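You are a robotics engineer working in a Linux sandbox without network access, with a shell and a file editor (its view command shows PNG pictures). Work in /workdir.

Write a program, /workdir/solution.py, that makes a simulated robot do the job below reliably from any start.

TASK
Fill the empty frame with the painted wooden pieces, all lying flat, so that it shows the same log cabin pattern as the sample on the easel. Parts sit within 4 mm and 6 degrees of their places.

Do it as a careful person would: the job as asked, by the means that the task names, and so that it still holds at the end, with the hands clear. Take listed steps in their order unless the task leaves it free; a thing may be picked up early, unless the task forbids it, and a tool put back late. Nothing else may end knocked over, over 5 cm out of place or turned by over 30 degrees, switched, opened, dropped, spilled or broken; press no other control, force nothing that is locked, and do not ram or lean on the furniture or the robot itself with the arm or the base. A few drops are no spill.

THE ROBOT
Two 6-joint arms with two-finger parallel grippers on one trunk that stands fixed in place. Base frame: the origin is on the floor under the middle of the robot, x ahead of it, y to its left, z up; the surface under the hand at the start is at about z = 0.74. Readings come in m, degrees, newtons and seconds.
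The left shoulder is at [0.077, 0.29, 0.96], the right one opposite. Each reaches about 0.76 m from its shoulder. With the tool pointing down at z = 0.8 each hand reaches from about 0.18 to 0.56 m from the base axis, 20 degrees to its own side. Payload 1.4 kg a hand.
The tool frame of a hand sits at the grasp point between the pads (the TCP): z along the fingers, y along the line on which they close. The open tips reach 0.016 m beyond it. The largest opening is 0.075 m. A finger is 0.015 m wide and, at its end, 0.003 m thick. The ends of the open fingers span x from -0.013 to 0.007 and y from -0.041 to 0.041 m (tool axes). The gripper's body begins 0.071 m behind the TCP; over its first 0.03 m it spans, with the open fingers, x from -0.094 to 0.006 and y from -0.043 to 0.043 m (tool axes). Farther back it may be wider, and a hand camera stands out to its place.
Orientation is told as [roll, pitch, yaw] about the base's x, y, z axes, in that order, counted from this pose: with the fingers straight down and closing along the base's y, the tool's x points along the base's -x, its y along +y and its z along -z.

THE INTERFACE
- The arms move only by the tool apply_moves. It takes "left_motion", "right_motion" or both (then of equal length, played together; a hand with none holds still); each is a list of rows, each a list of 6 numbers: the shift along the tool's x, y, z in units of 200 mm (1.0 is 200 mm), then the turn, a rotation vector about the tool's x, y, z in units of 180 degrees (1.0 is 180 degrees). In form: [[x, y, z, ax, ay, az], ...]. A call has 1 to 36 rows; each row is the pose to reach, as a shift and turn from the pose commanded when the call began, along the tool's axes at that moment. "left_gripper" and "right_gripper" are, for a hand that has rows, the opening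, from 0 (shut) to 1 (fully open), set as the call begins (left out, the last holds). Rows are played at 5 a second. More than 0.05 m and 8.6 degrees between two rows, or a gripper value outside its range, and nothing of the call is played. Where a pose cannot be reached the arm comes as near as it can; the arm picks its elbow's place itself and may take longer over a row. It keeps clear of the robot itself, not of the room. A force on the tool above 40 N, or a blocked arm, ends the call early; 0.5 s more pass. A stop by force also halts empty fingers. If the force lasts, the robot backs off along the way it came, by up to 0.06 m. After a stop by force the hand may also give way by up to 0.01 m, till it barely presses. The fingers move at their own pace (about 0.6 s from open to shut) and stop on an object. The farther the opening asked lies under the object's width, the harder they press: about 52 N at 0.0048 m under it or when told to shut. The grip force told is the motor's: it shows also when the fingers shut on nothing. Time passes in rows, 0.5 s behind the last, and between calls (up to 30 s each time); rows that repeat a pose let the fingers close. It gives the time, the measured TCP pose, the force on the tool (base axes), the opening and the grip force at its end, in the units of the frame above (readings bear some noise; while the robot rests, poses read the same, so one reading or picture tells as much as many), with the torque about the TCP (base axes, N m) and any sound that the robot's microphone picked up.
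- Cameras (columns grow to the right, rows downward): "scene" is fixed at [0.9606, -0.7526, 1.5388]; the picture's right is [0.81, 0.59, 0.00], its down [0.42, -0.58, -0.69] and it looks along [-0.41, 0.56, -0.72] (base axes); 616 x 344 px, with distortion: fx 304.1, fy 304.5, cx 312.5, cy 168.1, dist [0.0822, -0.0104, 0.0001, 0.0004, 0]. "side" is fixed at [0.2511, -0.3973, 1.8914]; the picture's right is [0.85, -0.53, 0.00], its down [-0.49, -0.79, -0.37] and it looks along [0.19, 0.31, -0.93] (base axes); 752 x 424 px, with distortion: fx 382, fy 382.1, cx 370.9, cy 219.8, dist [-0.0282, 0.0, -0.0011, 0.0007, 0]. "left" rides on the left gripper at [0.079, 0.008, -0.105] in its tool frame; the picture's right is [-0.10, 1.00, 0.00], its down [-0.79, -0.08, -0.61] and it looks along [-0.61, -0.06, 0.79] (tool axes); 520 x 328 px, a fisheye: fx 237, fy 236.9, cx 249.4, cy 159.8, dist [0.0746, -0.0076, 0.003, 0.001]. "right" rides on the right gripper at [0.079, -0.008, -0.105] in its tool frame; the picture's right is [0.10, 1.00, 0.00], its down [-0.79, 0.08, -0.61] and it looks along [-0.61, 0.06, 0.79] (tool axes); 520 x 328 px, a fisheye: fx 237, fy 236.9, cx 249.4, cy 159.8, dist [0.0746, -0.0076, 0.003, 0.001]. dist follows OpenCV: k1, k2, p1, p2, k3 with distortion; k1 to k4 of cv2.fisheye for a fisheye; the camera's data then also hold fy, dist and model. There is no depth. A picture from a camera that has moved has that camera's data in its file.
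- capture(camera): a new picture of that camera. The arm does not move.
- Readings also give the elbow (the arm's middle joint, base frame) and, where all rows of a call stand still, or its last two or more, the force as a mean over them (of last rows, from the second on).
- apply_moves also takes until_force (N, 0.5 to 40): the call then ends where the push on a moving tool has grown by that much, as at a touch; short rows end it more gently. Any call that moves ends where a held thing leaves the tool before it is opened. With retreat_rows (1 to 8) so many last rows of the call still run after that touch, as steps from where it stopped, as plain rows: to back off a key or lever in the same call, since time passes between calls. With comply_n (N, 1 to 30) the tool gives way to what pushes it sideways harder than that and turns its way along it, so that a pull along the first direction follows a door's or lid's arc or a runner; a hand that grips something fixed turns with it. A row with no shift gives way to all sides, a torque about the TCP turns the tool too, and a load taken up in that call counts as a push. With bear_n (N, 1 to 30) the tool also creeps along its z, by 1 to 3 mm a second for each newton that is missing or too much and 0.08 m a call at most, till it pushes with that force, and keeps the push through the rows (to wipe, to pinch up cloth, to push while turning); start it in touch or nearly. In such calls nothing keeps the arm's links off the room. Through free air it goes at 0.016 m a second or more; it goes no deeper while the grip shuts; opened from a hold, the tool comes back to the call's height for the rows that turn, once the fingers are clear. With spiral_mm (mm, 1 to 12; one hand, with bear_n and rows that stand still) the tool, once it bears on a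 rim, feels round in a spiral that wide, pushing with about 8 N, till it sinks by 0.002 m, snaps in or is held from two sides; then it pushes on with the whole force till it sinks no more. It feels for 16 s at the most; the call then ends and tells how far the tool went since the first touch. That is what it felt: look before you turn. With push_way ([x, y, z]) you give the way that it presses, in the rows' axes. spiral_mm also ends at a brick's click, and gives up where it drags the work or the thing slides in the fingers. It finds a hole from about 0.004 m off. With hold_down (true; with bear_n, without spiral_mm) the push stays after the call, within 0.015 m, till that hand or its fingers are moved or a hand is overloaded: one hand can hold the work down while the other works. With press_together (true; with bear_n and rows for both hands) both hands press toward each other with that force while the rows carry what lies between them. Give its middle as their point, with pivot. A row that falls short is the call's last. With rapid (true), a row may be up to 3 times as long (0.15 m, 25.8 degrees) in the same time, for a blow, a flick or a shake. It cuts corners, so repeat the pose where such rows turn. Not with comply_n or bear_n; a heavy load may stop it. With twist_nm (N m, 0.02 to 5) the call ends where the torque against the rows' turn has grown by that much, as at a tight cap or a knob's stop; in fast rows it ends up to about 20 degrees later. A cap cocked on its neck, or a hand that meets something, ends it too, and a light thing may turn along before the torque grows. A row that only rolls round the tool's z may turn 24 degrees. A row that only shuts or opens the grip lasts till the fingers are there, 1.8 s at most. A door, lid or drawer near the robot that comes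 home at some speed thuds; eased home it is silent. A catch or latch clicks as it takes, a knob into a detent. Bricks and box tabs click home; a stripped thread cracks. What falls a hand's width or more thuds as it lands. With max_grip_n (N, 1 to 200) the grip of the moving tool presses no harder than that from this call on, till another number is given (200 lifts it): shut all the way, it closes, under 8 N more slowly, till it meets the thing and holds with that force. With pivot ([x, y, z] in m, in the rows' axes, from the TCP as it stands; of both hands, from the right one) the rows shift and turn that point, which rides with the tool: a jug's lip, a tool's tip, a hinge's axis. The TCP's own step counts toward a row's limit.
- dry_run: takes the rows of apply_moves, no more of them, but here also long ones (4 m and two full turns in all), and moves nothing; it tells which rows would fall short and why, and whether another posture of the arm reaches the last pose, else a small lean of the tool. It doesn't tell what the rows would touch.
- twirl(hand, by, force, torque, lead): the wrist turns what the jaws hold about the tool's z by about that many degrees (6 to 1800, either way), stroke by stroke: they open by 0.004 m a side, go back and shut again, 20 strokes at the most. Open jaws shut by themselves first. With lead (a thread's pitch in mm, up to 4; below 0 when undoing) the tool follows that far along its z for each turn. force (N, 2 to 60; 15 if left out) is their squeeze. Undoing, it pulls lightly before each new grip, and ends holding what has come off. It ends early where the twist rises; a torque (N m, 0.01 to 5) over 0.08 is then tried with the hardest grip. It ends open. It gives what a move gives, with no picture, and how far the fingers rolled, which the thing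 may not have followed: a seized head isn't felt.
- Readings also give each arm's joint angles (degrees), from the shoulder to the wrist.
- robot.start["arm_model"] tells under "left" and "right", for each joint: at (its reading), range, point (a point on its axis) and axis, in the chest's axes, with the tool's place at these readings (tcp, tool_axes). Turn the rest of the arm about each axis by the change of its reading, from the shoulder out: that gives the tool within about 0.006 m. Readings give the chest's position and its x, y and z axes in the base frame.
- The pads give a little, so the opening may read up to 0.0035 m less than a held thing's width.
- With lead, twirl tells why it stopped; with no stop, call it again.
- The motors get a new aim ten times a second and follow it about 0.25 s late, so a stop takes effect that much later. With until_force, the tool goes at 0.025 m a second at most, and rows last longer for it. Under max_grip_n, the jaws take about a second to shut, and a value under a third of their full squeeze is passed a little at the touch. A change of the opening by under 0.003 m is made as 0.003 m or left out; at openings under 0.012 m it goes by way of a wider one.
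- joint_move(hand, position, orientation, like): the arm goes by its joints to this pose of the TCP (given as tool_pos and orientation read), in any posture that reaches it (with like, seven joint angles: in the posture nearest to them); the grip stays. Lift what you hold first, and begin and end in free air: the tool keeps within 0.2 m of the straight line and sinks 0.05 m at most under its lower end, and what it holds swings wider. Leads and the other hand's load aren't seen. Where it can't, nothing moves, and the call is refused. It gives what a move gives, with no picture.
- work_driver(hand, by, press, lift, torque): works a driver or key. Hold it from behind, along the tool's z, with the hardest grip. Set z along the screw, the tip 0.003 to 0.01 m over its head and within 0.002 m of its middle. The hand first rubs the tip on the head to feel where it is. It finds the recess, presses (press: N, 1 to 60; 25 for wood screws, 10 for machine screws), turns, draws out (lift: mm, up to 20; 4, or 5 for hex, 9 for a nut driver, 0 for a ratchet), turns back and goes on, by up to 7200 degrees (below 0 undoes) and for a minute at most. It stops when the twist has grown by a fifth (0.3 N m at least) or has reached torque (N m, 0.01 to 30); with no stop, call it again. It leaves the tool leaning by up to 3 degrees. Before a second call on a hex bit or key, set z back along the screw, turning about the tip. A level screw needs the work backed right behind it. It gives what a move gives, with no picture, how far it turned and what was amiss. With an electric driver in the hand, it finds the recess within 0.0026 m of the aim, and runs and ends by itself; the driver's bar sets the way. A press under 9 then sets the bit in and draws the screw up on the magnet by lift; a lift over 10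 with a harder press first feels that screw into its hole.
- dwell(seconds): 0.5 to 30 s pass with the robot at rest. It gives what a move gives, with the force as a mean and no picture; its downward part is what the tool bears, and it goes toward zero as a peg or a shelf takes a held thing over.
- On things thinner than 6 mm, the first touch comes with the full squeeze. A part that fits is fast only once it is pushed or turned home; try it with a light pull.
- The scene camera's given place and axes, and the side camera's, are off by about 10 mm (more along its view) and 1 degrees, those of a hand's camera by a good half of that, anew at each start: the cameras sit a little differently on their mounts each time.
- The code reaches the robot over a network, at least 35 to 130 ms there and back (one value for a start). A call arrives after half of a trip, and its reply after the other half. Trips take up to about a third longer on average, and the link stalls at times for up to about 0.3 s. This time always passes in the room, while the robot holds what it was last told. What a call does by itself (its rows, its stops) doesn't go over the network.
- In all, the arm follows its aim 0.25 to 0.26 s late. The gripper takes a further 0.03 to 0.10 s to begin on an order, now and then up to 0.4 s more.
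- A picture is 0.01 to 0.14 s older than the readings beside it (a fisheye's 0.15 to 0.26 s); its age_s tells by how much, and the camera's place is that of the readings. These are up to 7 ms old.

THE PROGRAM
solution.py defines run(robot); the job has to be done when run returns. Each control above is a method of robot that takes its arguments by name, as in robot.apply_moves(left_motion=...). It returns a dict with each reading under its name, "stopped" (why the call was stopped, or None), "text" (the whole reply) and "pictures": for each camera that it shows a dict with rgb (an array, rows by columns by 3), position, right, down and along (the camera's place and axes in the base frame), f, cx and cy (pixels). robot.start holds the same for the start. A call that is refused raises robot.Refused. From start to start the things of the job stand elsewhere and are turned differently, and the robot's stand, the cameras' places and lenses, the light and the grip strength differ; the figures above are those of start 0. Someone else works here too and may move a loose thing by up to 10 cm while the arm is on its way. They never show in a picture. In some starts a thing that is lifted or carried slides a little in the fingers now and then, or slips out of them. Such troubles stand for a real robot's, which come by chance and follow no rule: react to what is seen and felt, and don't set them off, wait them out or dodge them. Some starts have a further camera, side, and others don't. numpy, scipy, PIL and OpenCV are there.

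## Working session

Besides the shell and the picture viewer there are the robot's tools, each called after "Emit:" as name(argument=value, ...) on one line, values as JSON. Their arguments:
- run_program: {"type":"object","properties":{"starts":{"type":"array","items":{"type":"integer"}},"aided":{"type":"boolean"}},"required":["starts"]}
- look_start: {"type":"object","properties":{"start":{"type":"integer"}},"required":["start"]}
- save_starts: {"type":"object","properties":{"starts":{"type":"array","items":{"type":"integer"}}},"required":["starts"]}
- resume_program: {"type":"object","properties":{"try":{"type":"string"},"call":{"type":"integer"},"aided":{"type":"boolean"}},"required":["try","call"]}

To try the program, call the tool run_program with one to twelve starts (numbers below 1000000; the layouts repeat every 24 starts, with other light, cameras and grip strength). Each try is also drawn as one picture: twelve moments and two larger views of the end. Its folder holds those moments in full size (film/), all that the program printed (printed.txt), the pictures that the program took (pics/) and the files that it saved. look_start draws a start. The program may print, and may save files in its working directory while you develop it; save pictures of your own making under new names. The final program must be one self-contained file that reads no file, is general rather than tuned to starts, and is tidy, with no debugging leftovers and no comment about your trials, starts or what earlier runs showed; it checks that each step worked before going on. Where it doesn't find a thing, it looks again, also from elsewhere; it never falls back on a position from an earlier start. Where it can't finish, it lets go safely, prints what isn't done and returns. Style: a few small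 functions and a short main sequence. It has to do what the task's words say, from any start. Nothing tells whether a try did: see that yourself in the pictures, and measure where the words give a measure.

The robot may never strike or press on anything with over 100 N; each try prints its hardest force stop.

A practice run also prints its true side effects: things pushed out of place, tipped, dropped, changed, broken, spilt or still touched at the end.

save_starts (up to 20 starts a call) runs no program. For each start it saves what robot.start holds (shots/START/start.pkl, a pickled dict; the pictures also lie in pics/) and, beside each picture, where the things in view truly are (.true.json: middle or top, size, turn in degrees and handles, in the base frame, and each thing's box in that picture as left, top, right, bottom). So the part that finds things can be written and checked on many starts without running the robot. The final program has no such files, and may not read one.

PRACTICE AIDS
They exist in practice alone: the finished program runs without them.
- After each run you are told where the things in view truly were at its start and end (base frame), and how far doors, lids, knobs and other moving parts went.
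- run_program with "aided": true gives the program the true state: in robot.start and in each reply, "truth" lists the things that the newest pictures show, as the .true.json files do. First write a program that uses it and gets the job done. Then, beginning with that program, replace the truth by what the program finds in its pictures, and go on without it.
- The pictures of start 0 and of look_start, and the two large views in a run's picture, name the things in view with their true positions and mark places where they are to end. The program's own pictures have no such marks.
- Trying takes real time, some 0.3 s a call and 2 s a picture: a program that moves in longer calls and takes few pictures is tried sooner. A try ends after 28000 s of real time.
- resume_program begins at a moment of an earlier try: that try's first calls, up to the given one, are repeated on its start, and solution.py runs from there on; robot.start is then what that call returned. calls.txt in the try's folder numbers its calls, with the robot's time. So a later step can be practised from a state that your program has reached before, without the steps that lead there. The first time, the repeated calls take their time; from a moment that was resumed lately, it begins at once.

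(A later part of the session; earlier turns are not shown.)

```bash
cd /workdir && cat src/h_act.py; cat dev_tail.py; cat build.sh ev.sh lg.sh mk.sh; ls
```

```text
# ---------------------------------------------------------------- looking and moving about

def held_by(world, arm):
    return next((piece for piece in world.pieces if piece.parent is arm), None)


def snapshot(world, arm):
    time.sleep(0.3)
    return View(world.robot.capture(camera=arm.side)["pictures"][arm.side], arm)


def look(world, arm, piece=None):
    """Take in a picture; a piece that is wanted but not where it should show is sought in all of it."""
    view = snapshot(world, arm)
    if held_by(world, arm):
        world.stir(held_by(world, arm), 0.3 * HELD)
    world.absorb(view)
    if piece is not None and piece.shown > 4 and not piece.seen:
        world.lose(piece)
    if piece is not None and not piece.known:
        discover(world, view, piece)
    return view


def swing(world, arm, goal):
    """Go through free air to these joint angles, by a detour if something is in the way; an empty hand opens."""
    options, held = [], held_by(world, arm)
    opening = arm.opening if held else min(spread(world, arm.tool(q)) for q in (arm.q, goal))
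    for rise, pull in ((0, 0), (0.04, 0.03), (0.08, 0.1), (0.14, 0.18)):
        stops = [arm.q, goal]
        for q in (arm.q, goal) if rise else ():
            R, p = arm.tool(q)
            outward = (p - arm.base) * [1, 1, 0]
            stops.insert(-1, arm.joints(R, p + rise * Z - min(pull, norm(outward) - 0.25) * outward / norm(outward)))
        path = np.concatenate([np.linspace(first, second, 14) for first, second in zip(stops, stops[1:])])
        gaps = room(world, arm.tool(path), opening, held=held)
        options.append((min(gaps.min() - min(gaps[0], gaps[-1], 0.02), -3 * MM), -rise, stops))
    return arm.play([*max(options, key=lambda option: option[:2])[2][1:], goal], None if held else opening)


def park(world, arm):
    if not arm.parked:
        swing(world, arm, arm.station(*PARKED))
    arm.parked = True


def travel(world, arm, goal):
    """Bring one arm to these joint angles, with the other standing aside; tells whether it got there."""
    park(world, world.arms[arm is world.arms[0]])
    if arm.parked:
        arm.jump(arm.station(*PARKED))
    arm.parked = False
    return swing(world, arm, goal)


def hover(world, arm, pose):
    """Go above a pose, high enough for the camera to look down on what lies there."""
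    height = max(0.055, TABLE + 0.13 - chain(pose, arm.given_mount)[1][2])
    return travel(world, arm, arm.joints(*shifted(pose, height * Z)))


def come_clear(world, arm):
    arm.rise(0.03, spread(world, shifted(arm.tool(), 0.03 * Z)))


def inspect(world, spot, distance, piece=None):
    """Look at a spot from a new side; gives the picture, if there was a way to."""
    plan = plan_view(world, spot, distance)
    if plan and travel(world, plan[0], plan[0].joints(*plan[1])):
        return look(world, plan[0], piece)
    return None


def find(world, piece):
    """Seek a lost piece where it was last, then all over the table."""
    for distance in (0.2, 0.28, 0.24) if piece.play is not None else ():
        if not piece.known:
            inspect(world, np.r_[world.pose(piece)[1][:2], TABLE], distance, piece)
    for arm in world.arms:
        for station in STATIONS:
            if not piece.known and travel(world, arm, arm.station(*station)):
                look(world, arm, piece)
    return piece.known


def find_frame_again(world):
    """Seek the frame round its last place until a picture bears it out."""
    views = []
    for distance in (0.24, 0.32, 0.3, 0.34, 0.28, 0.32):
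        view = inspect(world, world.pose(world.frame)[1], distance)
        if view and world.frame.seen and world.frame.fit > 0.6:
            return True
        if view:
            view.labels = world.labels_without(view, [])
            views.append(view)
        if len(views) > 1:
            find_frame(world, paint_map(views, TABLE + FRAME_HEIGHT), world.state[world.frame.index[5]])
    return False


def survey(robot):
    """Look over the table with both hands, from other sides again if the sample or the frame is not found."""
    for aside in (0, 12, -12):
        world, views = World(robot), []
        for arm in world.arms:
            arm.jump(arm.station(*PARKED))
        for arm in world.arms:
            for bearing, *station in STATIONS:
                arm.jump(arm.station(bearing + aside, *station))
                views.append(snapshot(world, arm))
            arm.jump(arm.station(*PARKED))
        if make_map(world, views):
            return world
    return None


# ---------------------------------------------------------------- handling the pieces

def holds(arm, piece):
    return abs(arm.opening - 2 * piece.half[1]) < 8 * MM


def carrying(world, arm, piece):
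    """Whether the piece is still in the fingers; if not, the hand comes clear and it counts as lost."""
    if piece.parent is arm and holds(arm, piece):
        return True
    world.lose(piece)
    come_clear(world, arm)
    return False


def approach(world, arm, piece, pose, opening):
    """Come down to a pose that is given in the piece's axes; tells whether the piece stayed and the hand got there."""
    planned = world.pose(piece)
    if not hover(world, arm, chain(planned, pose)):
        return False
    for height in (0.018, 0.0):
        world.stir(piece, 0.4 * piece.play)
        view = look(world, arm, piece)
        if height and piece.known and piece.parent is None:
            discover(world, view, piece)
        moved = norm(carried(world.pose(piece), SIGNS * piece.half) - carried(planned, SIGNS * piece.half)).max()
        if not piece.known or moved > 0.012:
            arm.rise(0.005 if height else 0.04)
            return False
        goal = shifted(chain(world.pose(piece), pose), height * Z)
        if not (arm.glide(goal, opening, free=True) if height else arm.reach(goal, opening)):
            arm.rise(0.045)
            return False
    return True


def pick(world, piece, arm, grip, opening):
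    """Pinch the piece and lift it; tells whether it is in the hand."""
    if not approach(world, arm, piece, grip, opening):
        return False
    arm.grip(0.0)
    if holds(arm, piece):
        R, p = chain(invert(world.origin(arm)), world.pose(piece))
        roll, pitch, yaw = angles_of(R)
        lean = [0, pitch] if abs(wrap(yaw, np.pi)) < 1 else [roll, 0]
        squared = euler(np.r_[lean, yaw - wrap(yaw, np.pi / 2)]), p * [1, 0, 1]
        world.put(piece, chain(world.origin(arm), squared), HELD, arm)
        if arm.rise(0.05):
            look(world, arm)
    return carrying(world, arm, piece)


def grip_on(world, piece):
    """The tool's pose in the axes of the piece that it holds."""
    return chain(invert(world.local(piece)), (DOWN, np.zeros(3)))


def review(world, arm, piece, expected, parent):
    """Come clear of a piece that was just moved, and see where it has got to."""
    world.put(piece, expected, LOOSE, parent)
    come_clear(world, arm)
    look(world, arm, piece)
    if not piece.seen:
        inspect(world, expected[1], 0.2, piece)
    if piece.parent is None:
        world.flatten(piece)


def let_go(world, arm, piece, landing, parent=None):
    arm.grip(2 * piece.half[1] + 9 * MM)
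    arm.rise(0.018)
    review(world, arm, piece, landing, parent)


def rest(world, arm, piece, spot):
    """Put the piece down on the table for another grasp."""
    hover(world, arm, chain(spot, grip_on(world, piece)))
    if carrying(world, arm, piece):
        look(world, arm)
        pose = chain(spot, grip_on(world, piece))
        arm.glide(shifted(pose, max(2 * MM, TABLE + 2 * MM - pose[1][2] - lowest(pose[0], 0.03)) * Z))
        let_go(world, arm, piece, spot)


def jostle(world):
    world.stir(world.frame, 0.5 * LYING * [1, 1, 0, 0, 0, 0.5])
    for piece in world.seated():
        world.stir(piece, 0.2 * LYING)


def sliding_height(world, piece, spot):
    """The least lift over a spot in the frame at which the fingers, and the piece short of the spot, clear what is there."""
    lifts = np.arange(2.5, 16.1, 0.5) * MM
    tools = chain(world.pose(world.frame), shifted(spot, lifts[:, None] * Z), grip_on(world, piece))
    fingers = [finger_points(2 * piece.half[1] + extra) for extra in (0, 9 * MM)]
    clear = world.clearance(carried(tools, np.concatenate(fingers)), boxes=world.boxes([piece])) > 1 * MM
    walled_in = (spot[1][:2] - slot_half(piece)).min() < 0.01 - FRAME_IN
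    return max(lifts[clear].min(initial=lifts[-1]), 11 * MM * walled_in)


def seat(world, arm, piece, flip, short):
    """Lower the piece beside its neighbours, slide it against them and let it drop the last bit."""
    turn, place = slot_pose(piece)
    turn, place, first = turn @ flip, place - short * X, not world.seated()

    def tool_for(gaps, lift, pitch=5 * DEG * first):
        return chain(world.pose(world.frame), (rot(1, pitch) @ turn, place - np.r_[gaps, -lift]), grip_on(world, piece))

    # The first piece dips its far end to feel the walls; one that nothing would stop stays a little short.
    slide = 9 * MM if first else sliding_height(world, piece, (turn, place))
    over_far_wall = place[0] + slot_half(piece)[0] > FRAME_IN - STRIP / 2 and slide > 5 * MM and not first
    apart = np.array([0 if short else 5, 5]) * MM
    against = np.array([0 if short else 4 if over_far_wall else -2.5, 2 if short > 0.03 else -2.5]) * MM
    arrived = hover(world, arm, tool_for(apart, 0.0))
    for lift, move in ((0.024, arm.glide), (slide, arm.reach)):
        if arrived and carrying(world, arm, piece):
            look(world, arm)
            arrived = world.frame.seen and move(tool_for(apart, lift))
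    if piece.parent is arm and carrying(world, arm, piece):
        if not arrived:
            arm.rise(0.04)
            return
        arm.glide(tool_for(against, slide), speed=0.015)
        if first:
            arm.glide(tool_for(against, 3 * MM, 0.0), speed=0.015)
        jostle(world)
        let_go(world, arm, piece, chain(world.pose(world.frame), (turn, place - np.r_[np.maximum(against, 0), 0])), world.frame)


def fetch(world, piece, plan):
    """Take the piece to its place, or to a spot from where that can be done."""
    arm, start = plan[0], world.pose(piece)
    if not pick(world, piece, *plan):
        return
    for _ in range(2):
        grip = grip_on(world, piece)
        cost, flip, short = (column[0] for column in placings(world, arm, piece, pick_of(grip, None)))
        depth = STRIP / 2 - grip[1][2] - lowest(grip[0], STRIP)
        sound = 4 * MM < depth < 12.5 * MM and abs(grip[0][2, 1]) < 0.1 and -grip[0][2, 2] > np.cos(34 * DEG)
        if not (piece.seen and sound and cost + grip_cost(piece, grip) < laying_costs(world, piece).min() + 2.6):
            break
        seat(world, arm, piece, flip, short)
        if piece.parent is not arm:
            return
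        if not world.frame.seen:
            find_frame_again(world)
    rest(world, arm, piece, plan_rest(world, arm, piece, grip_on(world, piece)) or start)


def push(world, piece, plan):
    """Push a piece with the shut fingers."""
    arm, start, stroke, outcome = plan
    if approach(world, arm, piece, start, 0.0):
        arm.glide(shifted(chain(world.pose(piece), start), stroke), speed=0.025)
        arm.glide(shifted(arm.tool(), 0.02 * Z - 8 * MM * stroke / norm(stroke)))
        if piece.parent:
            jostle(world)
        review(world, arm, piece, chain(world.pose(piece), outcome), piece.parent)


# ---------------------------------------------------------------- the job

def pushable(world, piece):
    """Whether a piece lies in the frame so that pushes can bring it home."""
    gaps, R = gaps_of(world, piece)
    return (gaps[:, :2].min() > -6 * MM and gaps[:, 1].max() < 0.025 and gaps[:, 2].min() > -0.013
            and R[piece.slot[1], 0] > np.cos(25 * DEG) and abs(slot_pose(piece)[1][0] - gaps[:, 0].mean()) < FRAME_IN)


def examine(world, piece):
    """Look at a piece in the frame from other sides until it is clear whether it lies flat."""
    for round_ in range(3):
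        inspect(world, world.pose(piece)[1], 0.19, piece)
        if piece.parent is None or round_ != 1 and world.flatten(piece):
            return
        if round_ == 0:
            world.state[piece.index[2:5]] = FLOOR + STRIP / 2, 0, 0
            world.put(piece, world.pose(piece), LOOSE, world.frame)


def in_place(world, piece, tolerance):
    gaps = gaps_of(world, piece)[0][:, :2]
    return piece.parent is world.frame and piece.play is LYING and -3 * MM < gaps.min() and gaps.max() < tolerance


def lay(world, piece):
    """Work on one piece until it is seen to lie flat in its place."""
    nudges = misses = 0
    for _ in range(30):
        if not find(world, piece):
            return False
        if pushable(world, piece):
            if piece.parent is None:
                world.put(piece, world.pose(piece), LOOSE, world.frame)
            if gaps_of(world, piece)[0].max() < 0.012:
                examine(world, piece)
            else:
                world.flatten(piece)
            if piece.parent is None:
                continue
            if piece.seen and in_place(world, piece, min(2.2 + 0.3 * nudges, 3.6) * MM):
                return True
            nudges += 1
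            plan = nudges % 8 and pushable(world, piece) and plan_nudge(world, piece, (2 + 0.5 * (nudges % 8)) * MM)
            if plan:
                push(world, piece, plan)
                continue
        if piece.parent is world.frame:
            world.put(piece, world.pose(piece), LOOSE)
        plan = plan_pick(world, piece) if misses % 4 < 3 else None
        if plan:
            fetch(world, piece, plan)
        elif plan := plan_shove(world, piece):
            push(world, piece, plan)
        misses += piece.parent is None
    return False


def audit(world):
    """Look over the filled frame afresh; gives the pieces that are not seen lying flat in their places."""
    sightings = dict.fromkeys(world.pieces, 0)
    for piece in world.seated():
        world.put(piece, world.pose(piece), 0.7 * LOOSE, world.frame)
    for corner in np.array([[1, 1, 0], [-1, -1, 0], [1, -1, 0], [-1, 1, 0]]):
        if inspect(world, carried(world.pose(world.frame), 0.025 * corner), 0.2):
            sightings = {piece: count + piece.seen for piece, count in sightings.items()}
    return [piece for piece in (world.pieces[number] for number in ORDER)
            if not (sightings[piece] and world.flatten(piece) and in_place(world, piece, 4 * MM))]


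def run(robot):
    world = survey(robot)
    if world is None:
        print("Not done: the sample or the frame was not found.")
        return
    to_do = [world.pieces[number] for number in ORDER]
    for piece in to_do:
        find(world, piece)
    for _ in range(3):
        if to_do:
            all(lay(world, piece) for piece in to_do)
            to_do = audit(world)
    for arm in world.arms:
        park(world, arm)
    for piece in to_do:
        print("Not done: the", piece, "is not in its place.")


# ---- development hooks
import pickle, os, traceback
np.set_printoptions(precision=1, suppress=True, linewidth=200)
os.makedirs("dbg", exist_ok=True)
_N = {"look": 0, "calls": 0}
_LOG = open("log.txt", "w", buffering=1)
def say(*a): print(f"[c{_N['calls']} l{_N['look']}]", *a, file=_LOG)
def _snap(w):
    name = lambda p: None if p is None else "frame" if p is w.frame else p.side
    return dict(state=w.state.copy(), cov=w.cov.astype(np.float32), b=[(name(b.parent), b.known, getattr(b, "play", None)) for b in w.bodies],
                arms=[(a.q.copy(), a.q_seen.copy(), a.opening, a.balance, a.friction.copy(), a.sag.copy(), a.aim) for a in w.arms])
_absorb = World.absorb
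def _absorb2(w, view):
    if not getattr(w, "live", False): return _absorb(w, view)
    _N["look"] += 1; before = _snap(w); t = time.process_time(); r = _absorb(w, view)
    pickle.dump(dict(before=before, after=_snap(w), side=view.arm.side, q=view.q, opening=view.opening, png=cv2.imencode(".png", view.rgb)[1], lens=(view.focal, view.centre, view.lens),
                     seen=[b.seen for b in w.bodies], fit=[b.fit for b in w.bodies]), open(f"dbg/{_N['look']:03d}.pkl", "wb"))
    h = held_by(w, view.arm); f = w.state[w.frame.index]
    say("  look", view.arm.side[0], "%.2fs" % (time.process_time() - t), "frame", w.frame.seen * 1, "%.2f" % w.frame.fit, f[:2] / MM, "%.1f" % (f[5] / DEG),
        *(("held", h.seen * 1, "%.2f" % h.fit, w.state[h.index[:3]] / MM, w.state[h.index[3:]] / DEG) if h else ()))
    return r
World.absorb = _absorb2
_make_map = make_map
def make_map(w, views):
    ok = _make_map(w, views); w.live = True
    pickle.dump(dict(sample=w.sample, table=w.table.astype(np.float16), mounts=[a.given_mount for a in w.arms], snap=_snap(w),
                     views=[(v.arm.side, v.q, v.opening, cv2.imencode(".png", v.rgb)[1], (v.focal, v.centre, v.lens)) for v in views]), open("dbg/map.pkl", "wb"))
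    say("map: missing", [str(p) for p in w.bodies[1:] if not p.known]); return ok
_glide = Arm.glide
def _glide2(a, pose, *k, **kw):
    p0 = a.tool()[1]; _N["target"] = a.joints(*pose), kw.get("free", False); r = _glide(a, pose, *k, **kw); R, p = a.tool(); _N["target"] = None
    say("    glide", (pose[1] - p0) / MM, "miss", (p - pose[1]) / MM, Rotation.from_matrix(R @ pose[0].T).as_rotvec() / DEG, "dq", np.round((a.q - a.joints(*pose)) / DEG, 2).tolist(), "" if r else "STOPPED")
    return r
Arm.glide = _glide2
_play = Arm.play; _G = open("glides.pkl", "wb")
def _play2(a, aims, *k):
    q0, a0 = a.q.copy(), a.aim.copy(); r = _play(a, aims, *k); t = _N.get("target")
    pickle.dump((a.side, q0, a0, np.array(aims), a.q.copy(), t, a.opening, r), _G); _G.flush(); return r
Arm.play = _play2
def _trace(name):
    f = globals()[name]
    def g(w, *a, **k):
        if name == "find" and a[0].known: return True
        ps = [x for x in a if isinstance(x, Body)]; ar = [x.side for x in a if isinstance(x, Arm)]
        say(name, *ar, *map(str, ps), *(["tilt %.0f roll %.0f along %.0f" % (np.arcsin(a[2][0][0, 2]) / DEG, np.arcsin(a[2][0][1, 2]) / DEG, a[2][1][0] / MM)] if name == "pick" else ["short %.0f" % (a[3] / MM)] if name == "seat" else [a[1][0].side, "in" if a[0].parent else "out", "lean %.0f" % (np.arccos(-a[1][1][0][2, 2]) / DEG), w.pose(w.frame)[0].T @ a[1][2] / MM] if name == "push" else []))
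        r = f(w, *a, **k)
        say(" ->", name, [str(x) for x in r] if name == "audit" else bool(r) if name == "inspect" else r, *(("gaps", (gaps_of(w, ps[0])[0] / MM).ravel(), "roll %.1f fit %.2f" % (w.state[ps[0].index[3]] / DEG, ps[0].fit)) if ps and ps[0].parent is w.frame else ()))
        return r
    globals()[name] = g
for _n in TRACE if "TRACE" in globals() else ("pick", "rest", "seat", "push", "lay", "find", "inspect", "examine", "audit", "find_frame_again"):
    if _n in globals(): _trace(_n)
class _Counted:
    def __init__(s, r): s._r = r
    def __getattr__(s, n):
        f = getattr(s._r, n)
        if n in ("start", "Refused"): return f
        def g(**k):
            _N["calls"] += 1; r = f(**k); _N["t"] = r.get("time_s", _N.get("t"))
            if r.get("stopped"): say("STOP", r["stopped"])
            if n == "apply_moves" and any(x.endswith("gripper") and k[x] == 0 for x in k): say("    shut", [r[h + "_gripper_width"] for h in ("left", "right")])
            return r
        return g
_run = run
def run(robot):
    try: _run(_Counted(robot))
    except Exception: say(traceback.format_exc()); print(traceback.format_exc()[-600:])
    say("end t", _N.get("t"), "cpu %.0f" % time.process_time())
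#!/bin/bash
cd /workdir; cat src/[a-y]_*.py > solution.py; [ "$1" = final ] || cat dev_tail.py $1 >> solution.py; python -c "import ast;ast.parse(open('solution.py').read())"
#!/bin/bash
# compact event log
python3 - "$@" <<'P'
import sys,re,glob
def short(t):
    v=[float(x) for x in re.findall(r'-?\d+\.\d*',t[t.index('gaps'):])]
    if max(v[0],v[1],v[3],v[4])<2.2 and min(v[0],v[1],v[3],v[4])>-2 and max(-v[2],-v[5])<4: return '.'
    return '[%.0f,%.0f;%.0f,%.0f'%(v[0],v[3],v[1],v[4])+(' z%.0f,%.0f r%.0f'%(-v[2],-v[5],v[6]) if max(-v[2],-v[5])>=4 else '')+']'+('f%.1f'%v[7] if v[7]<.5 else '')
runs=[r[14:] for a in sys.argv[1:] for r in sorted(glob.glob('/workdir/runs/'+a+('' if '_' in a else '_*')))]
for run in runs:
    out=[]; cur=''; ex=False
    for l in open(f'/workdir/runs/{run}/log.txt'):
        m=re.match(r'\[c(\d+) l(\d+)\] (.*)',l)
        if not m: continue
        t=m[3].replace(' piece of ','').replace(' mm',''); t=re.sub(r'\s+',' ',t) if not t.startswith('  ') else t
        if t.startswith('lay'): out.append(cur); cur=f'l{m[2]} {t[4:]}:'
        elif t.startswith('pick'): a=t.split(); cur+=f' P{a[1][0]}({a[4]},{a[6]},{a[8]})'.replace('-0,','0,')
        elif t.startswith(' -> pick'): cur+='' if 'True' in t else f'!{m[2]}'
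        elif t.startswith('rest'): cur+=' R'
        elif t.startswith('seat'): cur+=' S'+(t.split()[-1] if t.split()[-1]!='0' else '')
        elif t.startswith('push'): a=t.split(); v=[float(x) for x in re.findall(r'-?\d+\.\d*',t[t.index('['):])]; cur+=f' {"n" if a[3]=="in" else "shove"}{a[2][0]}{a[5]}'+('x%+.0f'%v[0] if abs(v[0])>abs(v[1]) else 'y%+.0f'%v[1])
        elif t.startswith('examine'): ex=True; last=cur[cur.rfind('['):] if cur.endswith(']') else '.'
        elif t.startswith(' -> examine'): ex=False; s=short(t) if 'gaps' in t else '?'; cur+='' if s==last else '>'+s
        elif t.startswith('find_frame'): cur+=f' FRAME@{m[2]}'
        elif t.startswith('find'): cur+=f' find@{m[2]}'
        elif t.startswith('audit'): out.append(cur); cur='audit'
        elif t.startswith(' -> audit'): cur+=t[9:]
        elif t.startswith((' -> seat',' -> push')): cur+=short(t) if 'gaps' in t else '?'
        elif t.startswith(' -> lay'): cur+='' if 'True' in t else ' FAIL'
        elif t.startswith(('STOP','end','Trace','note')) or t.startswith('map') and '[]' not in t: cur+=' {'+t[:90]+'}'
    easy=r'l\d+ \w+: P.\([^)]*\)( R P.\([^)]*\))? S\d*(\.|\[[^]z]*\](>\.|>\[[^]z]*\])?( n.\d+[xy]\+\d+(\.|\[[^]z]*\])(>\.|>\[[^]z]*\])?){0,%d}(?<=\.))'%int(__import__('os').environ.get('N',1))
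    print(run,' | '.join(re.sub(r'^(l\d+ \w\w\w)[a-z]*',r'\1',x)[:420] for x in [*out,cur] if x and not re.fullmatch(easy,x)))
P
#!/bin/bash
awk -F'[l\\]]' -v a=$2 -v b=$3 '{ if ($2>=a && $2<=b) print }' /workdir/runs/$1/log.txt | sed 's/ piece of //; s/  */ /g' | cut -c1-${4:-170}
#!/bin/bash
cd /workdir; ./build.sh; python -c "import off"; (python mock.py 0 1 2 3 4 5 6 7 8 9 10 11 > m1.txt 2>&1 &  python mock.py 12 13 14 15 16 17 18 19 20 21 22 23 > m2.txt 2>&1; wait); cat m1.txt m2.txt | sed -E 's/ (...[0-9]+):RS\b//g; s/ cre162:R?Sn\b//' | cut -c1-300
D.pkl
S.pkl
a2.py
a3.py
a4.py
all_truth.txt
ba.pkl
blind.py
build.sh
cal0.py
cal1.py
cal2.py
cal3.py
cal4.py
cal_005_start0_right.pkl
cal_005_start24_right.pkl
cal_005_start48_right.pkl
cal_006_start0_left.pkl
cal_006_start0_right.pkl
cal_006_start24_left.pkl
cal_006_start24_right.pkl
dev_tail.py
dv.py
easel.py
easels.pkl
ed.py
ev.sh
fr1.py
fr2.py
g1.py
g2.py
kin.py
layouts.pkl
lg.sh
lib_truth.py
m.py
m1.txt
m2.txt
mk.sh
mock.py
off.py
pics
plot.py
q1.py
q2.py
reach.py
rp.py
runs
rv.py
shots
solution.py
src
src_bak_ctx5
src_old1
start0
surv.py
t1.py
t10.py
t11.py
t2.py
t3.py
t4.py
t5.py
t6.py
t7.py
t8.py
t9.py
teal.py
tri.py
tri2.py
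v
vis0.py
x1.py
x2.py
x3.py
x4.py
```

```bash
cd /workdir && cat dv.py ed.py; ./ev.sh 026 | cut -c1-2500
```

```text
from off import *
def world_of(run,snap):
    M=pickle.load(open(f'runs/{run}/dbg/map.pkl','rb')); rb=Rb(); rb.start=load(0)[0]; w=World(rb)
    w.sample=M['sample']; w.easel=easel_boxes(w.sample); w.table=M['table'].astype(np.float32)
    for a,g in zip(w.arms,M['mounts']): a.given_mount=g
    restore(w,snap if snap is not None else M['snap']); return w,M
def restore(w,s):
    w.state[:]=s['state']; w.cov=s['cov'].astype(float)
    for b,(par,k,play) in zip(w.bodies,s['b']): b.parent={None:None,'frame':w.frame,'right':w.arms[0],'left':w.arms[1]}[par]; b.known=k; b.play=play
    for a,x in zip(w.arms,s['arms']): a.q,a.q_seen,a.opening,a.balance,a.friction,a.sag,a.aim=x
def mkview(w,side,q,opening,png,lens):
    v=View.__new__(View); v.arm=w.arms[side=='left']; v.q=q; v.opening=opening; v.rgb=cv2.imdecode(png,1); v.size=np.array(v.rgb.shape[1::-1]); v.focal,v.centre,v.lens=lens; v.label(); return v
def get(run,n,when='after'):
    d=pickle.load(open(f'runs/{run}/dbg/{n:03d}.pkl','rb')); w,M=world_of(run,d[when]); v=mkview(w,d['side'],d['q'],d['opening'],d['png'],d['lens'])
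    for b,s,f in zip(w.bodies,d['seen'],d['fit']): b.seen=s; b.fit=f
    return w,v
def show(run,ns,cols=3,sc=1.25,when='after',raw=False,crop=None):
    ims=[]
    for n in ns:
        w,v=get(run,n,when)
        if raw:
            for b in w.bodies: b.known=False
        im=overlay(w,v,sc)
        if crop: im=im[int(crop[1]*sc):int(crop[3]*sc),int(crop[0]*sc):int(crop[2]*sc)].copy()
        cv2.putText(im,str(n),(4,18),0,.6,(255,255,0),2); ims.append(im)
    tile(ims,cols)
if __name__=='__main__':
    ns=list(map(int,sys.argv[2:])); show(sys.argv[1],ns,3 if len(ns)>4 else 2,1.0 if len(ns)>4 else 1.4)
def sub(f,a,b):
    f=[x for x in __import__('glob').glob('/workdir/src/'+f+'_*.py')][0]
    s=open(f).read(); assert s.count(a)==1,(f,a,s.count(a)); open(f,'w').write(s.replace(a,b))
def fn(f,name,new):
    """replace a whole def"""
    import re
    f=[x for x in __import__('glob').glob('/workdir/src/'+f+'_*.py')][0]
    L=open(f).read().split('\n'); i=[k for k,l in enumerate(L) if re.match(r'\s*def '+name+r'\(',l)]; assert len(i)==1,(name,i); i=i[0]
    ind=len(L[i])-len(L[i].lstrip()); j=i+1
    while j<len(L) and (not L[j].strip() or len(L[j])-len(L[j].lstrip())>ind): j+=1
    while not L[j-1].strip(): j-=1
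    if not new:
        while j<len(L) and not L[j].strip(): j+=1
    open(f,'w').write('\n'.join(L[:i]+(new.strip('\n').split('\n') if new else [])+L[j:]))
026_start0 l35 pin108: Pr(-20,-21,20) S {STOP stopped in row 4 (right hand): the held thing left the tool; the commanded pose is no}? find@38 Pl(-40,0,55) R Pr(0,0,9) S. | l88 whi36: Pr(-10,0,11)!89 Pr(-20,0,4)!90 Pr(-10,0,11) S[4,3;0,0]>[4,3;-0,-0] nr0x+11. | l108 whi54: Pr(-20,0,22) S[-2,-2;4,4]>[-0,-0;4,4] nr0y+12.>[-1,-1;1,2] | l137 blu90: Pl(20,0,-42) R Pr(0,0,0) S[5,4;2,2] nr0x+12[4,3;0,0]f0.5>[5,4;19,19] nr0x+12[2,2;19,19] nr0y+27.>[2,2;-2,-2] | l158 pin126: Pr(-20,0,22) S? S? R Pr(0,0,-0) S. | l181 cre162: Pr(-10,0,11) S? FRAME@185 S? FRAME@187 R Pr(0,0,9) S? FRAME@194 S[5,5;3,3] nr0x+12[2,2;3,3]>[3,3;3,3] nr0x+11[2,2;2,3] | l207 tea162: Pr(50,0,-59) R Pr(0,0,-9) S? FRAME@217 S? FRAME@219 R Pr(0,0,-9) S? FRAME@226 S? FRAME@228 R shover0y+25? Pr(0,0,-9) S? FRAME@238 S? FRAME@240 R Pr(0,0,-9) S? FRAME@247 S? FRAME@249 R Pr(0,0,-9) S? FRAME@256 S? FRAME@258 R shover0y+24? Pr(0,0,-9) S? FRAME@268 S? FRAME@270 R Pr(0,0,-9) S? FRAME@277 S? FRAME@279 R Pr(0,0,-9) S? FRAME@286 S? FRAME@288 R shover0y+24? Pr(0,0,-9) S? FRAME@298 S? FRAME@300 R Pr | audit ['teal162'] | l436 tea162: Pr(0,0,-9) S? FRAME@440 S? FRAME@442 R Pr(0,0,-9) S? FRAME@449 S? FRAME@451 R Pr(0,0,-9) S? FRAME@458 S? FRAME@460 R shover0y+24? Pr(0,0,-9) S? FRAME@470 S? FRAME@472 R Pr(0,0,-9) S? FRAME@479 S? FRAME@482 R Pr(0,0,-9) S? FRAME@489 S? FRAME@491 R shover0y+25? Pr(0,0,-9) S? FRAME@501 S? FRAME@503 R Pr(0,0,-9) S? FRAME@510 S? FRAME@512 R Pr(0,0,-9) S? FRAME@519 S? FRAME@521 R shovel0y+24? Pr(0,0,-9) S? FRA | audit ['purple144', 'teal162'] | l670 pur144:>[1,1;1,1 z4,5 r0] shover0x+45? | l678 tea162: Pr(0,0,-9) S? FRAME@682 S? FRAME@684 R Pr(0,0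,-9) S? FRAME@691 S? FRAME@693 R Pr(0,0,-9) S? FRAME@700 S? FRAME@702 R shover0y+18? Pr(0,0,-9) S? FRAME@712 S? FRAME@714 R Pr(0,0,-9) S? FRAME@721 S? FRAME@723 R Pr(0,0,-9) S? FRAME@730 S? FRAME@732 R shover0x-18? Pr(0,0,-9) S? FRAME@742 S? FRAME@744 R Pr(0,0,-9) S? FRAME@751 S? FRAME@753 R Pr(0,0,-9) S? FRAME@760 S? FRAME@762 R shover0x-18? Pr(0,0,-9) S? FRA | audit ['blue108', 'teal162'] {end t 3774.9 cpu 332}
026_start1 l0 tea180: Pl(0,-22,-28) R Pr(-10,0,38)!6 Pr(20,0,-31)!8 shover12y+51? find@9 Pr(10,0,-38)!19 Pr(10,-22,26)!20 Pr(10,0,-38)!21 shover44x-56? Pr(20,-21,-32) S[1,1;2,-1 z5,-2 r1]>[3,3;1,-2 z7,-4 r-3] nr5x+16[-5,-4;-1,-14] Pr(10,0,-83)!35 Pr(20,0,-22)!37 find@37 Pr(10,0,-38)!47>[5,5;2,-0] nr0x+13[6,6;0,-1 z-3,8 r0]>[12,12;1,-0] nr0x+21[-5,-5;0,-1 z0,6 r3]>[-4,-4;2,-0 z6,5 r2] nr34x-13[-5,-5;2,-4 z1,6 r3]>[-4,-4;1,-1] nr | audit ['teal180', 'cream144', 'purple144', 'pink108', 'blue108', 'yellow72', 'green72', 'white36', 'red36', 'white54', 'green54', 'yellow90', 'blue90', 'pink126', 'purple126', 'cream162', 'teal162'] | l139 tea180: Pr(10,0,-38) S? S[3,3;2,-1]>[7,7;3,0 z17,18 r-5] Pr(10,0,-38) S? S? R Pr(10,0,-38)!160 Pr(20,0,14)!161>[13,13;3,0] nr0x+21[-9,-9;1,-0 z-4,7 r0] shover31x-45?>[-5,-5;1,-1] nr0y+9[-6,-6;0,1] Pr(10,22,-30)!172 Pr(10,0,-38) S? S? R Pr(10,0,-38) S[2,2;3,-0 z6,1 r1]>? find@189 Pr(10,0,-38)!192>[-6,-6;0,0] shover24y+60? find@199 Pr(10,0,-38) S? FRAME@211 S? R Pr(10,0,-38) S[1,1;0,-3 z21,21 r-2] Pr(10,0,-38)!223 | audit ['teal180', 'cream144', 'purple144', 'pink108', 'blue108', 'yellow72', 'green72', 'white36', 'red36', 'white54', 'green54', 'yellow90', 'blue90', 'pink126', 'purple126', 'cream162', 'teal162'] | l274 tea180: find@274 Pr(10,0,-47)!295 Pr(10,0,-38) S? Pr(10,0,-47) S? shover42x-60? Pr(20,0,-22)!310 Pr(20,0,-22) S? S? R Pr(10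,0,-38) {STOP stopped in row 5 (right hand): the held thing left the tool; the commanded pose is no}!321 find@321 shover0y+21? Pr(10,0,-38) S? S[0,1;1,3 z3,15 r-0] Pr(20,0,-22) S? S? R Pr(10,0,-29) S? R Pr(10,0,-38)!352 shover24y+60? Pl(20,-11,51) R Pl(20,0,-49)!361 Pr(10,0,-47) S? FRAME@365 | l426 cre144: Pl(-30,0,69) S60[62,62;2,2] nr12x+45[24,25;4,4] nr24x+32[0,0;4,4]>[-0,-0;4,4] nr24y+12. | l450 pin108: Pr(10,0,-2) S60[56,56;2,2] nr12x+45? nr0x+45[57,57;3,3] nr12x+45[17,19;2,2] nr24x+27. | l472 yel72: Pr(10,0,-29) S50[48,48;4,4 z4,1 r1] nr13x+45[60,60;15,15] nr12x+45[47,48;3,3] nr12x+45[10,11;2,2]>[9,10;1,1] nr12x+19. | l495 whi36: Pr(0,0,9) {STOP stopped in row 5 (right hand): the held thing left the tool; the commanded pose is no}!497 find@497 Pr(0,0,9) S30[30,31;-1,-1] nr12x+38. | l545 blu90: Pr(0,0,0) S[4,3;1,2 z4,-0 r1]>[4,3;1,1] nr0x+11. | l574 cre162: Pr(10,0,-20) S[4,4;0,1]>[5,5;0,1] nr0x+13[4,4;0,2]>[4,4;0,1] nr0x+12[3,3;1,1]>[2,2;1,1] | l589 tea162: Pl(-20,0,49) S? FRAME@593 R Pr(0,0,-9) S? FRAME@600 S? FRAME@602 R Pr(0,0,-9) S? FRAME@609 S? FRAME@611 R shover0y+23? Pr(0,0,-9) S? FR
026_start15 l7 cre144: Pr(50,-8,-74)!8 Pr(0,0,0)!9 Pr(50,-8,-74)!10 shover52x-59? find@14 Pr(40,0,-51) R Pr(0,0,0) S. | l34 pin108: Pr(10,0,-20)!35 Pr(10,0,-20)!36 Pr(10,0,-20)!38 shover0x+48? find@39 Pr(10,0,-20)!41 Pr(10,0,-20)!42 Pr(10,0,-20)!44 shover0x+48? find@45 Pr(10,0,-20)!47 Pr(10,0,-20)!48 Pr(10,0,-20)!49 shover0x+48? find@50 Pr(10,0,-20)!52 Pr(10,0,-20)!53 Pr(10,0,-20)!54 shover0x+48? find@55 Pr(10,0,-20)!57 Pr(10,0,-20)!58 Pr(10,0,-20)!59 shover0x+48? find@60 Pr(10,0,-20)!62 Pr(10,0,-20)!63 Pr(10,0,-20)!64 shover0x+48? fi | audit ['pink108', 'blue108', 'yellow72', 'green72', 'white36', 'red36', 'white54', 'green54', 'yellow90', 'blue90', 'pink126', 'purple126', 'cream162',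 'teal162'] | l77 pin108: Pr(10,0,-20)!78 Pr(10,0,-20)!79 Pr(10,0,-20)!80 shover0x+48? find@81 Pr(10,0,-20)!83 Pr(10,0,-20)!84 Pr(10,0,-20)!85 shover0x+48? find@86 Pr(10,0,-20)!88 Pr(10,0,-20)!89 Pr(10,0,-20)!90 shover0x+48? find@91 Pr(10,0,-20)!93 Pr(10,0,-20)!94 Pr(10,0,-20)!95 shover0x+48? find@96 Pr(10,0,-20)!98 Pr(10,0,-20)!99 Pr(10,0,-20)!101 shover0x+48? find@102 Pr(10,0,-20)!104 Pr(10,0,-20)!105 Pr(10,0,-20)!106 shover0x+4 | audit ['pink108', 'blue108', 'yellow72', 'green72', 'white36', 'red36', 'white54', 'green54', 'yellow90', 'blue90', 'pink126', 'purple126', 'cream162', 'teal162'] | l119 pin108: Pr(10,0,-20)!120 Pr(10,0,-20)!121 Pr(10,0,-20)!122 shover0x+49? find@123 Pr(10,0,-20)!125 Pr(10,0,-20)!126 Pr(10,0,-20)!127 shover0x+49? find@128 Pr(10,0,-20)!130 Pr(10,0,-20)!131 Pr(10,0,-20)!132 shover0x+48? find@133 Pr(10,0,-20)!135 Pr(10,0,-20)!136 Pr(10,0,-20)!137 shover0x+48? find@138 Pr(10,0,-20)!140 Pr(10,0,-20)!141 Pr(10,0,-20)!142 shover0x+48? find@143 Pr(10,0,-20)!145 Pr(10,0,-20)!146 Pr(10,0, | audit ['pink108', 'blue108', 'yellow72', 'green72', 'white36', 'red36', 'white54', 'green54', 'yellow90', 'blue90', 'pink126', 'purple126', 'cream162', 'teal162'] {end t 854.0 cpu 56}
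026_start21 l7 cre144: Pl(0,0,0) R Pr(0,0,-18) S[-0,-0;0,0 z6,1 r0]>. | l26 pin108: Pr(0,0,0) S[-0,-0;0,0 z5,0 r2]>. | l94 blu90: Pl(20,0,-40)!95 Pl(-30,0,24)!96 Pl(-20,0,31)!97 find@97 shovel52x-65? Pl(-20,0,31) S. | l123 cre162: Pr(0,0,-9) S[3,3;1,1]>[4,4;2,1] nr0x+11.>[4,4;2,1] nr0x+12.>[3,3;2,1] nr0x+12.>[3,3;2,1] | l148 tea162: Pr(-10,-12,27) S[4,2;-1,-1 z5,4 r-15]>[4,2;0,0 z8,6 r-19] nr19x+14. | audit ['teal162'] | l165 tea162:>[1,0;0,0 z5,6 r-13] nr13x+10[2,1;0,0 z4,6 r-16]>[0,0;0,0 z6,7 r-8] nr8y+8[2,2;-1,-1 z5,5 r-18]>[1,1;-0,-0 z6,6 r-17] nr17x+12[1,1;-1,-1 z3,5 r-12]>[1,1;0,0 z6,5 r-11] nr11x+12. | audit [] {end t 928.4 cpu 74}
026_start4 l0 tea180: Pr(0,0,27) S? S[-8,-8;10,8 z3,8 r1] Pr(-10,0,20)!8 find@8 Pr(20,0,41) S[2,2;-1,-0 z4,1 r0]>. | l17 cre144: Pl(0,0,0) R Pr(-10,0,2) S[-0,0;0,1 z1,4 r1]>. | l29 pur144: Pr(-20,0,22) S[1,1;4,2]>[1,1;5,3] nr0y+12.>[1,1;1,3] nr12y+10. | l51 blu108: Pr(0,0,18) S[-1,-1;1,1 z5,-1 r-1]>. | l67 gre72: Pl(0,0,0) R Pr(0,0,-9) S.>[-1,-1;2,2] nr0y+10. | l134 pin126: Pr(-30,0,33) S[1,1;4,4] nr0y+12[2,2;3,2 z7,1 r-3]>[0,0;2,2] | l145 pur126: Pl(-30,0,33) S[-1,-1;3,3 z4,-2 r-0]>. | l154 cre162: Pr(-10,0,38) S[6,6;1,1] nr0x+14[3,3;0,1]>[4,4;1,1] nr0x+12[3,3;1,2]>[4,4;1,1] nr0x+12.>[3,3;1,1] | audit [] {end t 889.0 cpu 67}
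026_start6 l0 tea180: Pl(-20,0,31) S[2,2;-1,-0 z4,2 r2]>. | l7 cre144: shovel52x-65? Pl(-10,-12,67) R Pr(-20,0,4) S60[58,59;4,4] nr24x+45[19,23;3,3] nr34x+30[-1,1;3,3]>[-0,-0;4,4] nr34y+12. | l32 pur144: Pr(-50,0,53) R Pl(20,0,-40) S.>? find@45 | l47 pin108: Pr(-40,0,39) R Pr(-20,0,22) S40[40,40;3,3] nr24x+45[0,4;2,2]>[1,4;2,2] nr34x+11. | l88 gre72: Pl(30,0,-24)!89 find@89 Pl(40,0,-37) R Pr(-20,0,22) S. | l134 gre54: Pl(0,0,0)!135 Pl(0,0,0) R Pr(-10,0,20) S. | l147 yel90: shover52x-64? shover42x-64? Pr(-10,-22,40) R shover0x-25? Pr(10,0,-29) S. | l187 cre162: Pr(10,0,-20) S[3,3;1,2]>[3,3;1,1] nr0x+11.>[2,2;1,2] | audit [] {end t 1145.6 cpu 66}
```

```bash
cd /workdir && ./lg.sh 026_start0 181 190 200; python dv.py 026_start0 183 184 185 186
```

```text
[c604 l181] look r 0.25s frame 1 0.79 [ 475. -161.2] -4.0
[c604 l181] -> inspect True gaps [-0.4 0.5 0.2 0.4 0.5 -0.2] roll -2.8 fit 0.84
[c604 l181] -> examine None gaps [ 0. 0.5 0. 0.7 0.5 -0. ] roll -0.0 fit 0.84
[c604 l181] -> lay True gaps [ 0. 0.5 0. 0.7 0.5 -0. ] roll -0.0 fit 0.84
[c604 l181] lay cream162 mm
[c604 l181] pick right cream162 mm tilt -10 roll 0 along 11
[c606 l182] look r 0.26s frame 1 0.77 [ 475.1 -161.5] -4.0
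[c607 l182] glide [ 5.5 -5.1 -37.3] miss [-0.6 0.2 -0.5] [ 0. 0.2 -0.1] dq [0.01, 0.06, -0.0, 0.09, -0.01, 0.11] 
[c608 l183] look r 0.23s frame 1 0.66 [ 475.2 -161.5] -3.9
[c609 l183] glide [ 0.9 -0.2 -17.7] miss [-0.8 0.8 -1.1] [0.1 0. 0. ] dq [0.06, -0.05, 0.37, -0.28, -0.11, 0.05] 
[c610 l183] shut [0.0749, 0.0169]
[c611 l183] glide [ 0. 0. 50.] miss [-1.3 -0.7 -3.2] [ 0. 0.6 -0.1] dq [-0.1, 0.58, -0.33, 0.36, -0.02, 0.01] 
[c612 l184] look r 0.23s frame 1 0.65 [ 475.1 -161.6] -3.9 held 1 0.84 [ 9.3 -0.1 -18. ] [ -0.2 -9.8 179.9]
[c612 l184] -> pick True
[c612 l184] seat right cream162 mm short 0
[c614 l185] look r 0.25s frame 0 0.75 [ 475.2 -161.5] -3.9 held 1 0.89 [ 9.1 -0.3 -18.1] [ -0.2 -9.7 180. ]
[c615 l185] glide [ 0. 0. 40.] miss [-1.2 -0.9 -2.6] [ 0. 0.4 -0.1] dq [-0.11, 0.24, 0.23, -0.07, -0.05, -0.0] 
[c615 l185] -> seat None
[c615 l185] find_frame_again
[c615 l185] inspect
[c617 l186] look r 0.22s frame 1 0.87 [ 475.2 -161.5] -4.0 held 1 0.93 [ 9.9 -0.2 -17.7] [ -0.2 -9.7 179.9]
[c617 l186] -> inspect True
[c617 l186] -> find_frame_again True
[c617 l186] seat right cream162 mm short 0
[c619 l187] look r 0.25s frame 0 0.68 [ 475.2 -161.5] -3.9 held 1 0.92 [ 8.9 -0.2 -17.8] [ -0.3 -9.8 179.9]
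[c620 l187] glide [ 0. 0. 40.] miss [ 0.3 -1.2 -1.6] [ 0. 0.1 -0.2] dq [-0.18, 0.22, 0.04, -0.16, -0.01, 0.03] 
[c620 l187] -> seat None
[c620 l187] find_frame_again
[c620 l187] inspect
[c622 l188] look r 0.22s frame 1 0.83 [ 475.2 -161.5] -4.0 held 1 0.93 [ 9.6 -0.1 -17.6] [ -0.3 -9.8 179.8]
[c622 l188] -> inspect True
[c622 l188] -> find_frame_again True
[c622 l188] rest right cream162 mm
[c624 l189] look r 0.25s frame 1 0.94 [ 475.3 -161.5] -4.0 held 1 0.93 [ 8.8 -0.2 -18.1] [ -0.3 -9.5 179.8]
[c625 l189] glide [ 2.3 1.7 -46.2] miss [-1.3 0. -0.8] [-0.3 0. 0.1] dq [0.2, 0.11, -0.01, 0.13, 0.18, 0.04] 
[c627 l189] glide [ 0. 0. 18.] miss [-0.3 -0.9 -1.1] [-0.2 0.2 0.1] dq [-0.04, 0.22, -0.11, 0.2, 0.01, -0.12] 
[c628 l189] glide [ 0. 0. 30.] miss [-0.2 -0.4 -1.6] [-0.2 0.3 0.1] dq [-0.03, 0.31, -0.14, 0.12, -0.08, -0.12] 
[c629 l190] look r 0.25s frame 1 0.92 [ 475.4 -161.4] -4.0
[c629 l190] -> rest None
[c629 l190] pick right cream162 mm tilt 0 roll 0 along 9Traceback (most recent call last):
  File "/workdir/dv.py", line 28, in <module>
    ns=list(map(int,sys.argv[2:])); show(sys.argv[1],ns,3 if len(ns)>4 else 2,1.0 if len(ns)>4 else 1.4)
                                    ~~~~^^^^^^^^^^^^^^^^^^^^^^^^^^^^^^^^^^^^^^^^^^^^^^^^^^^^^^^^^^^^^^^^
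  File "/workdir/dv.py", line 23, in show
    im=overlay(w,v,sc)
  File "/workdir/off.py", line 24, in overlay
    for u in w.edge_pixels(v,w.state[None],rows,w.edges[rows,0])[0]: cv2.circle(im,tuple(int(x) for x in (u+0.5)*sc),1,(0,255,0) if b.seen else (0,0,255),-1)
             ~~~~~~~~~~~~~^^^^^^^^^^^^^^^^^^^^^^^^^^^^^^^^^^^^^^
  File "/workdir/m.py", line 627, in edge_pixels
    for number in np.unique(self.owner[rows]):
                            ~~~~~~~~~~^^^^^^
IndexError: too many indices for array: array is 1-dimensional, but 2 were indexed
```

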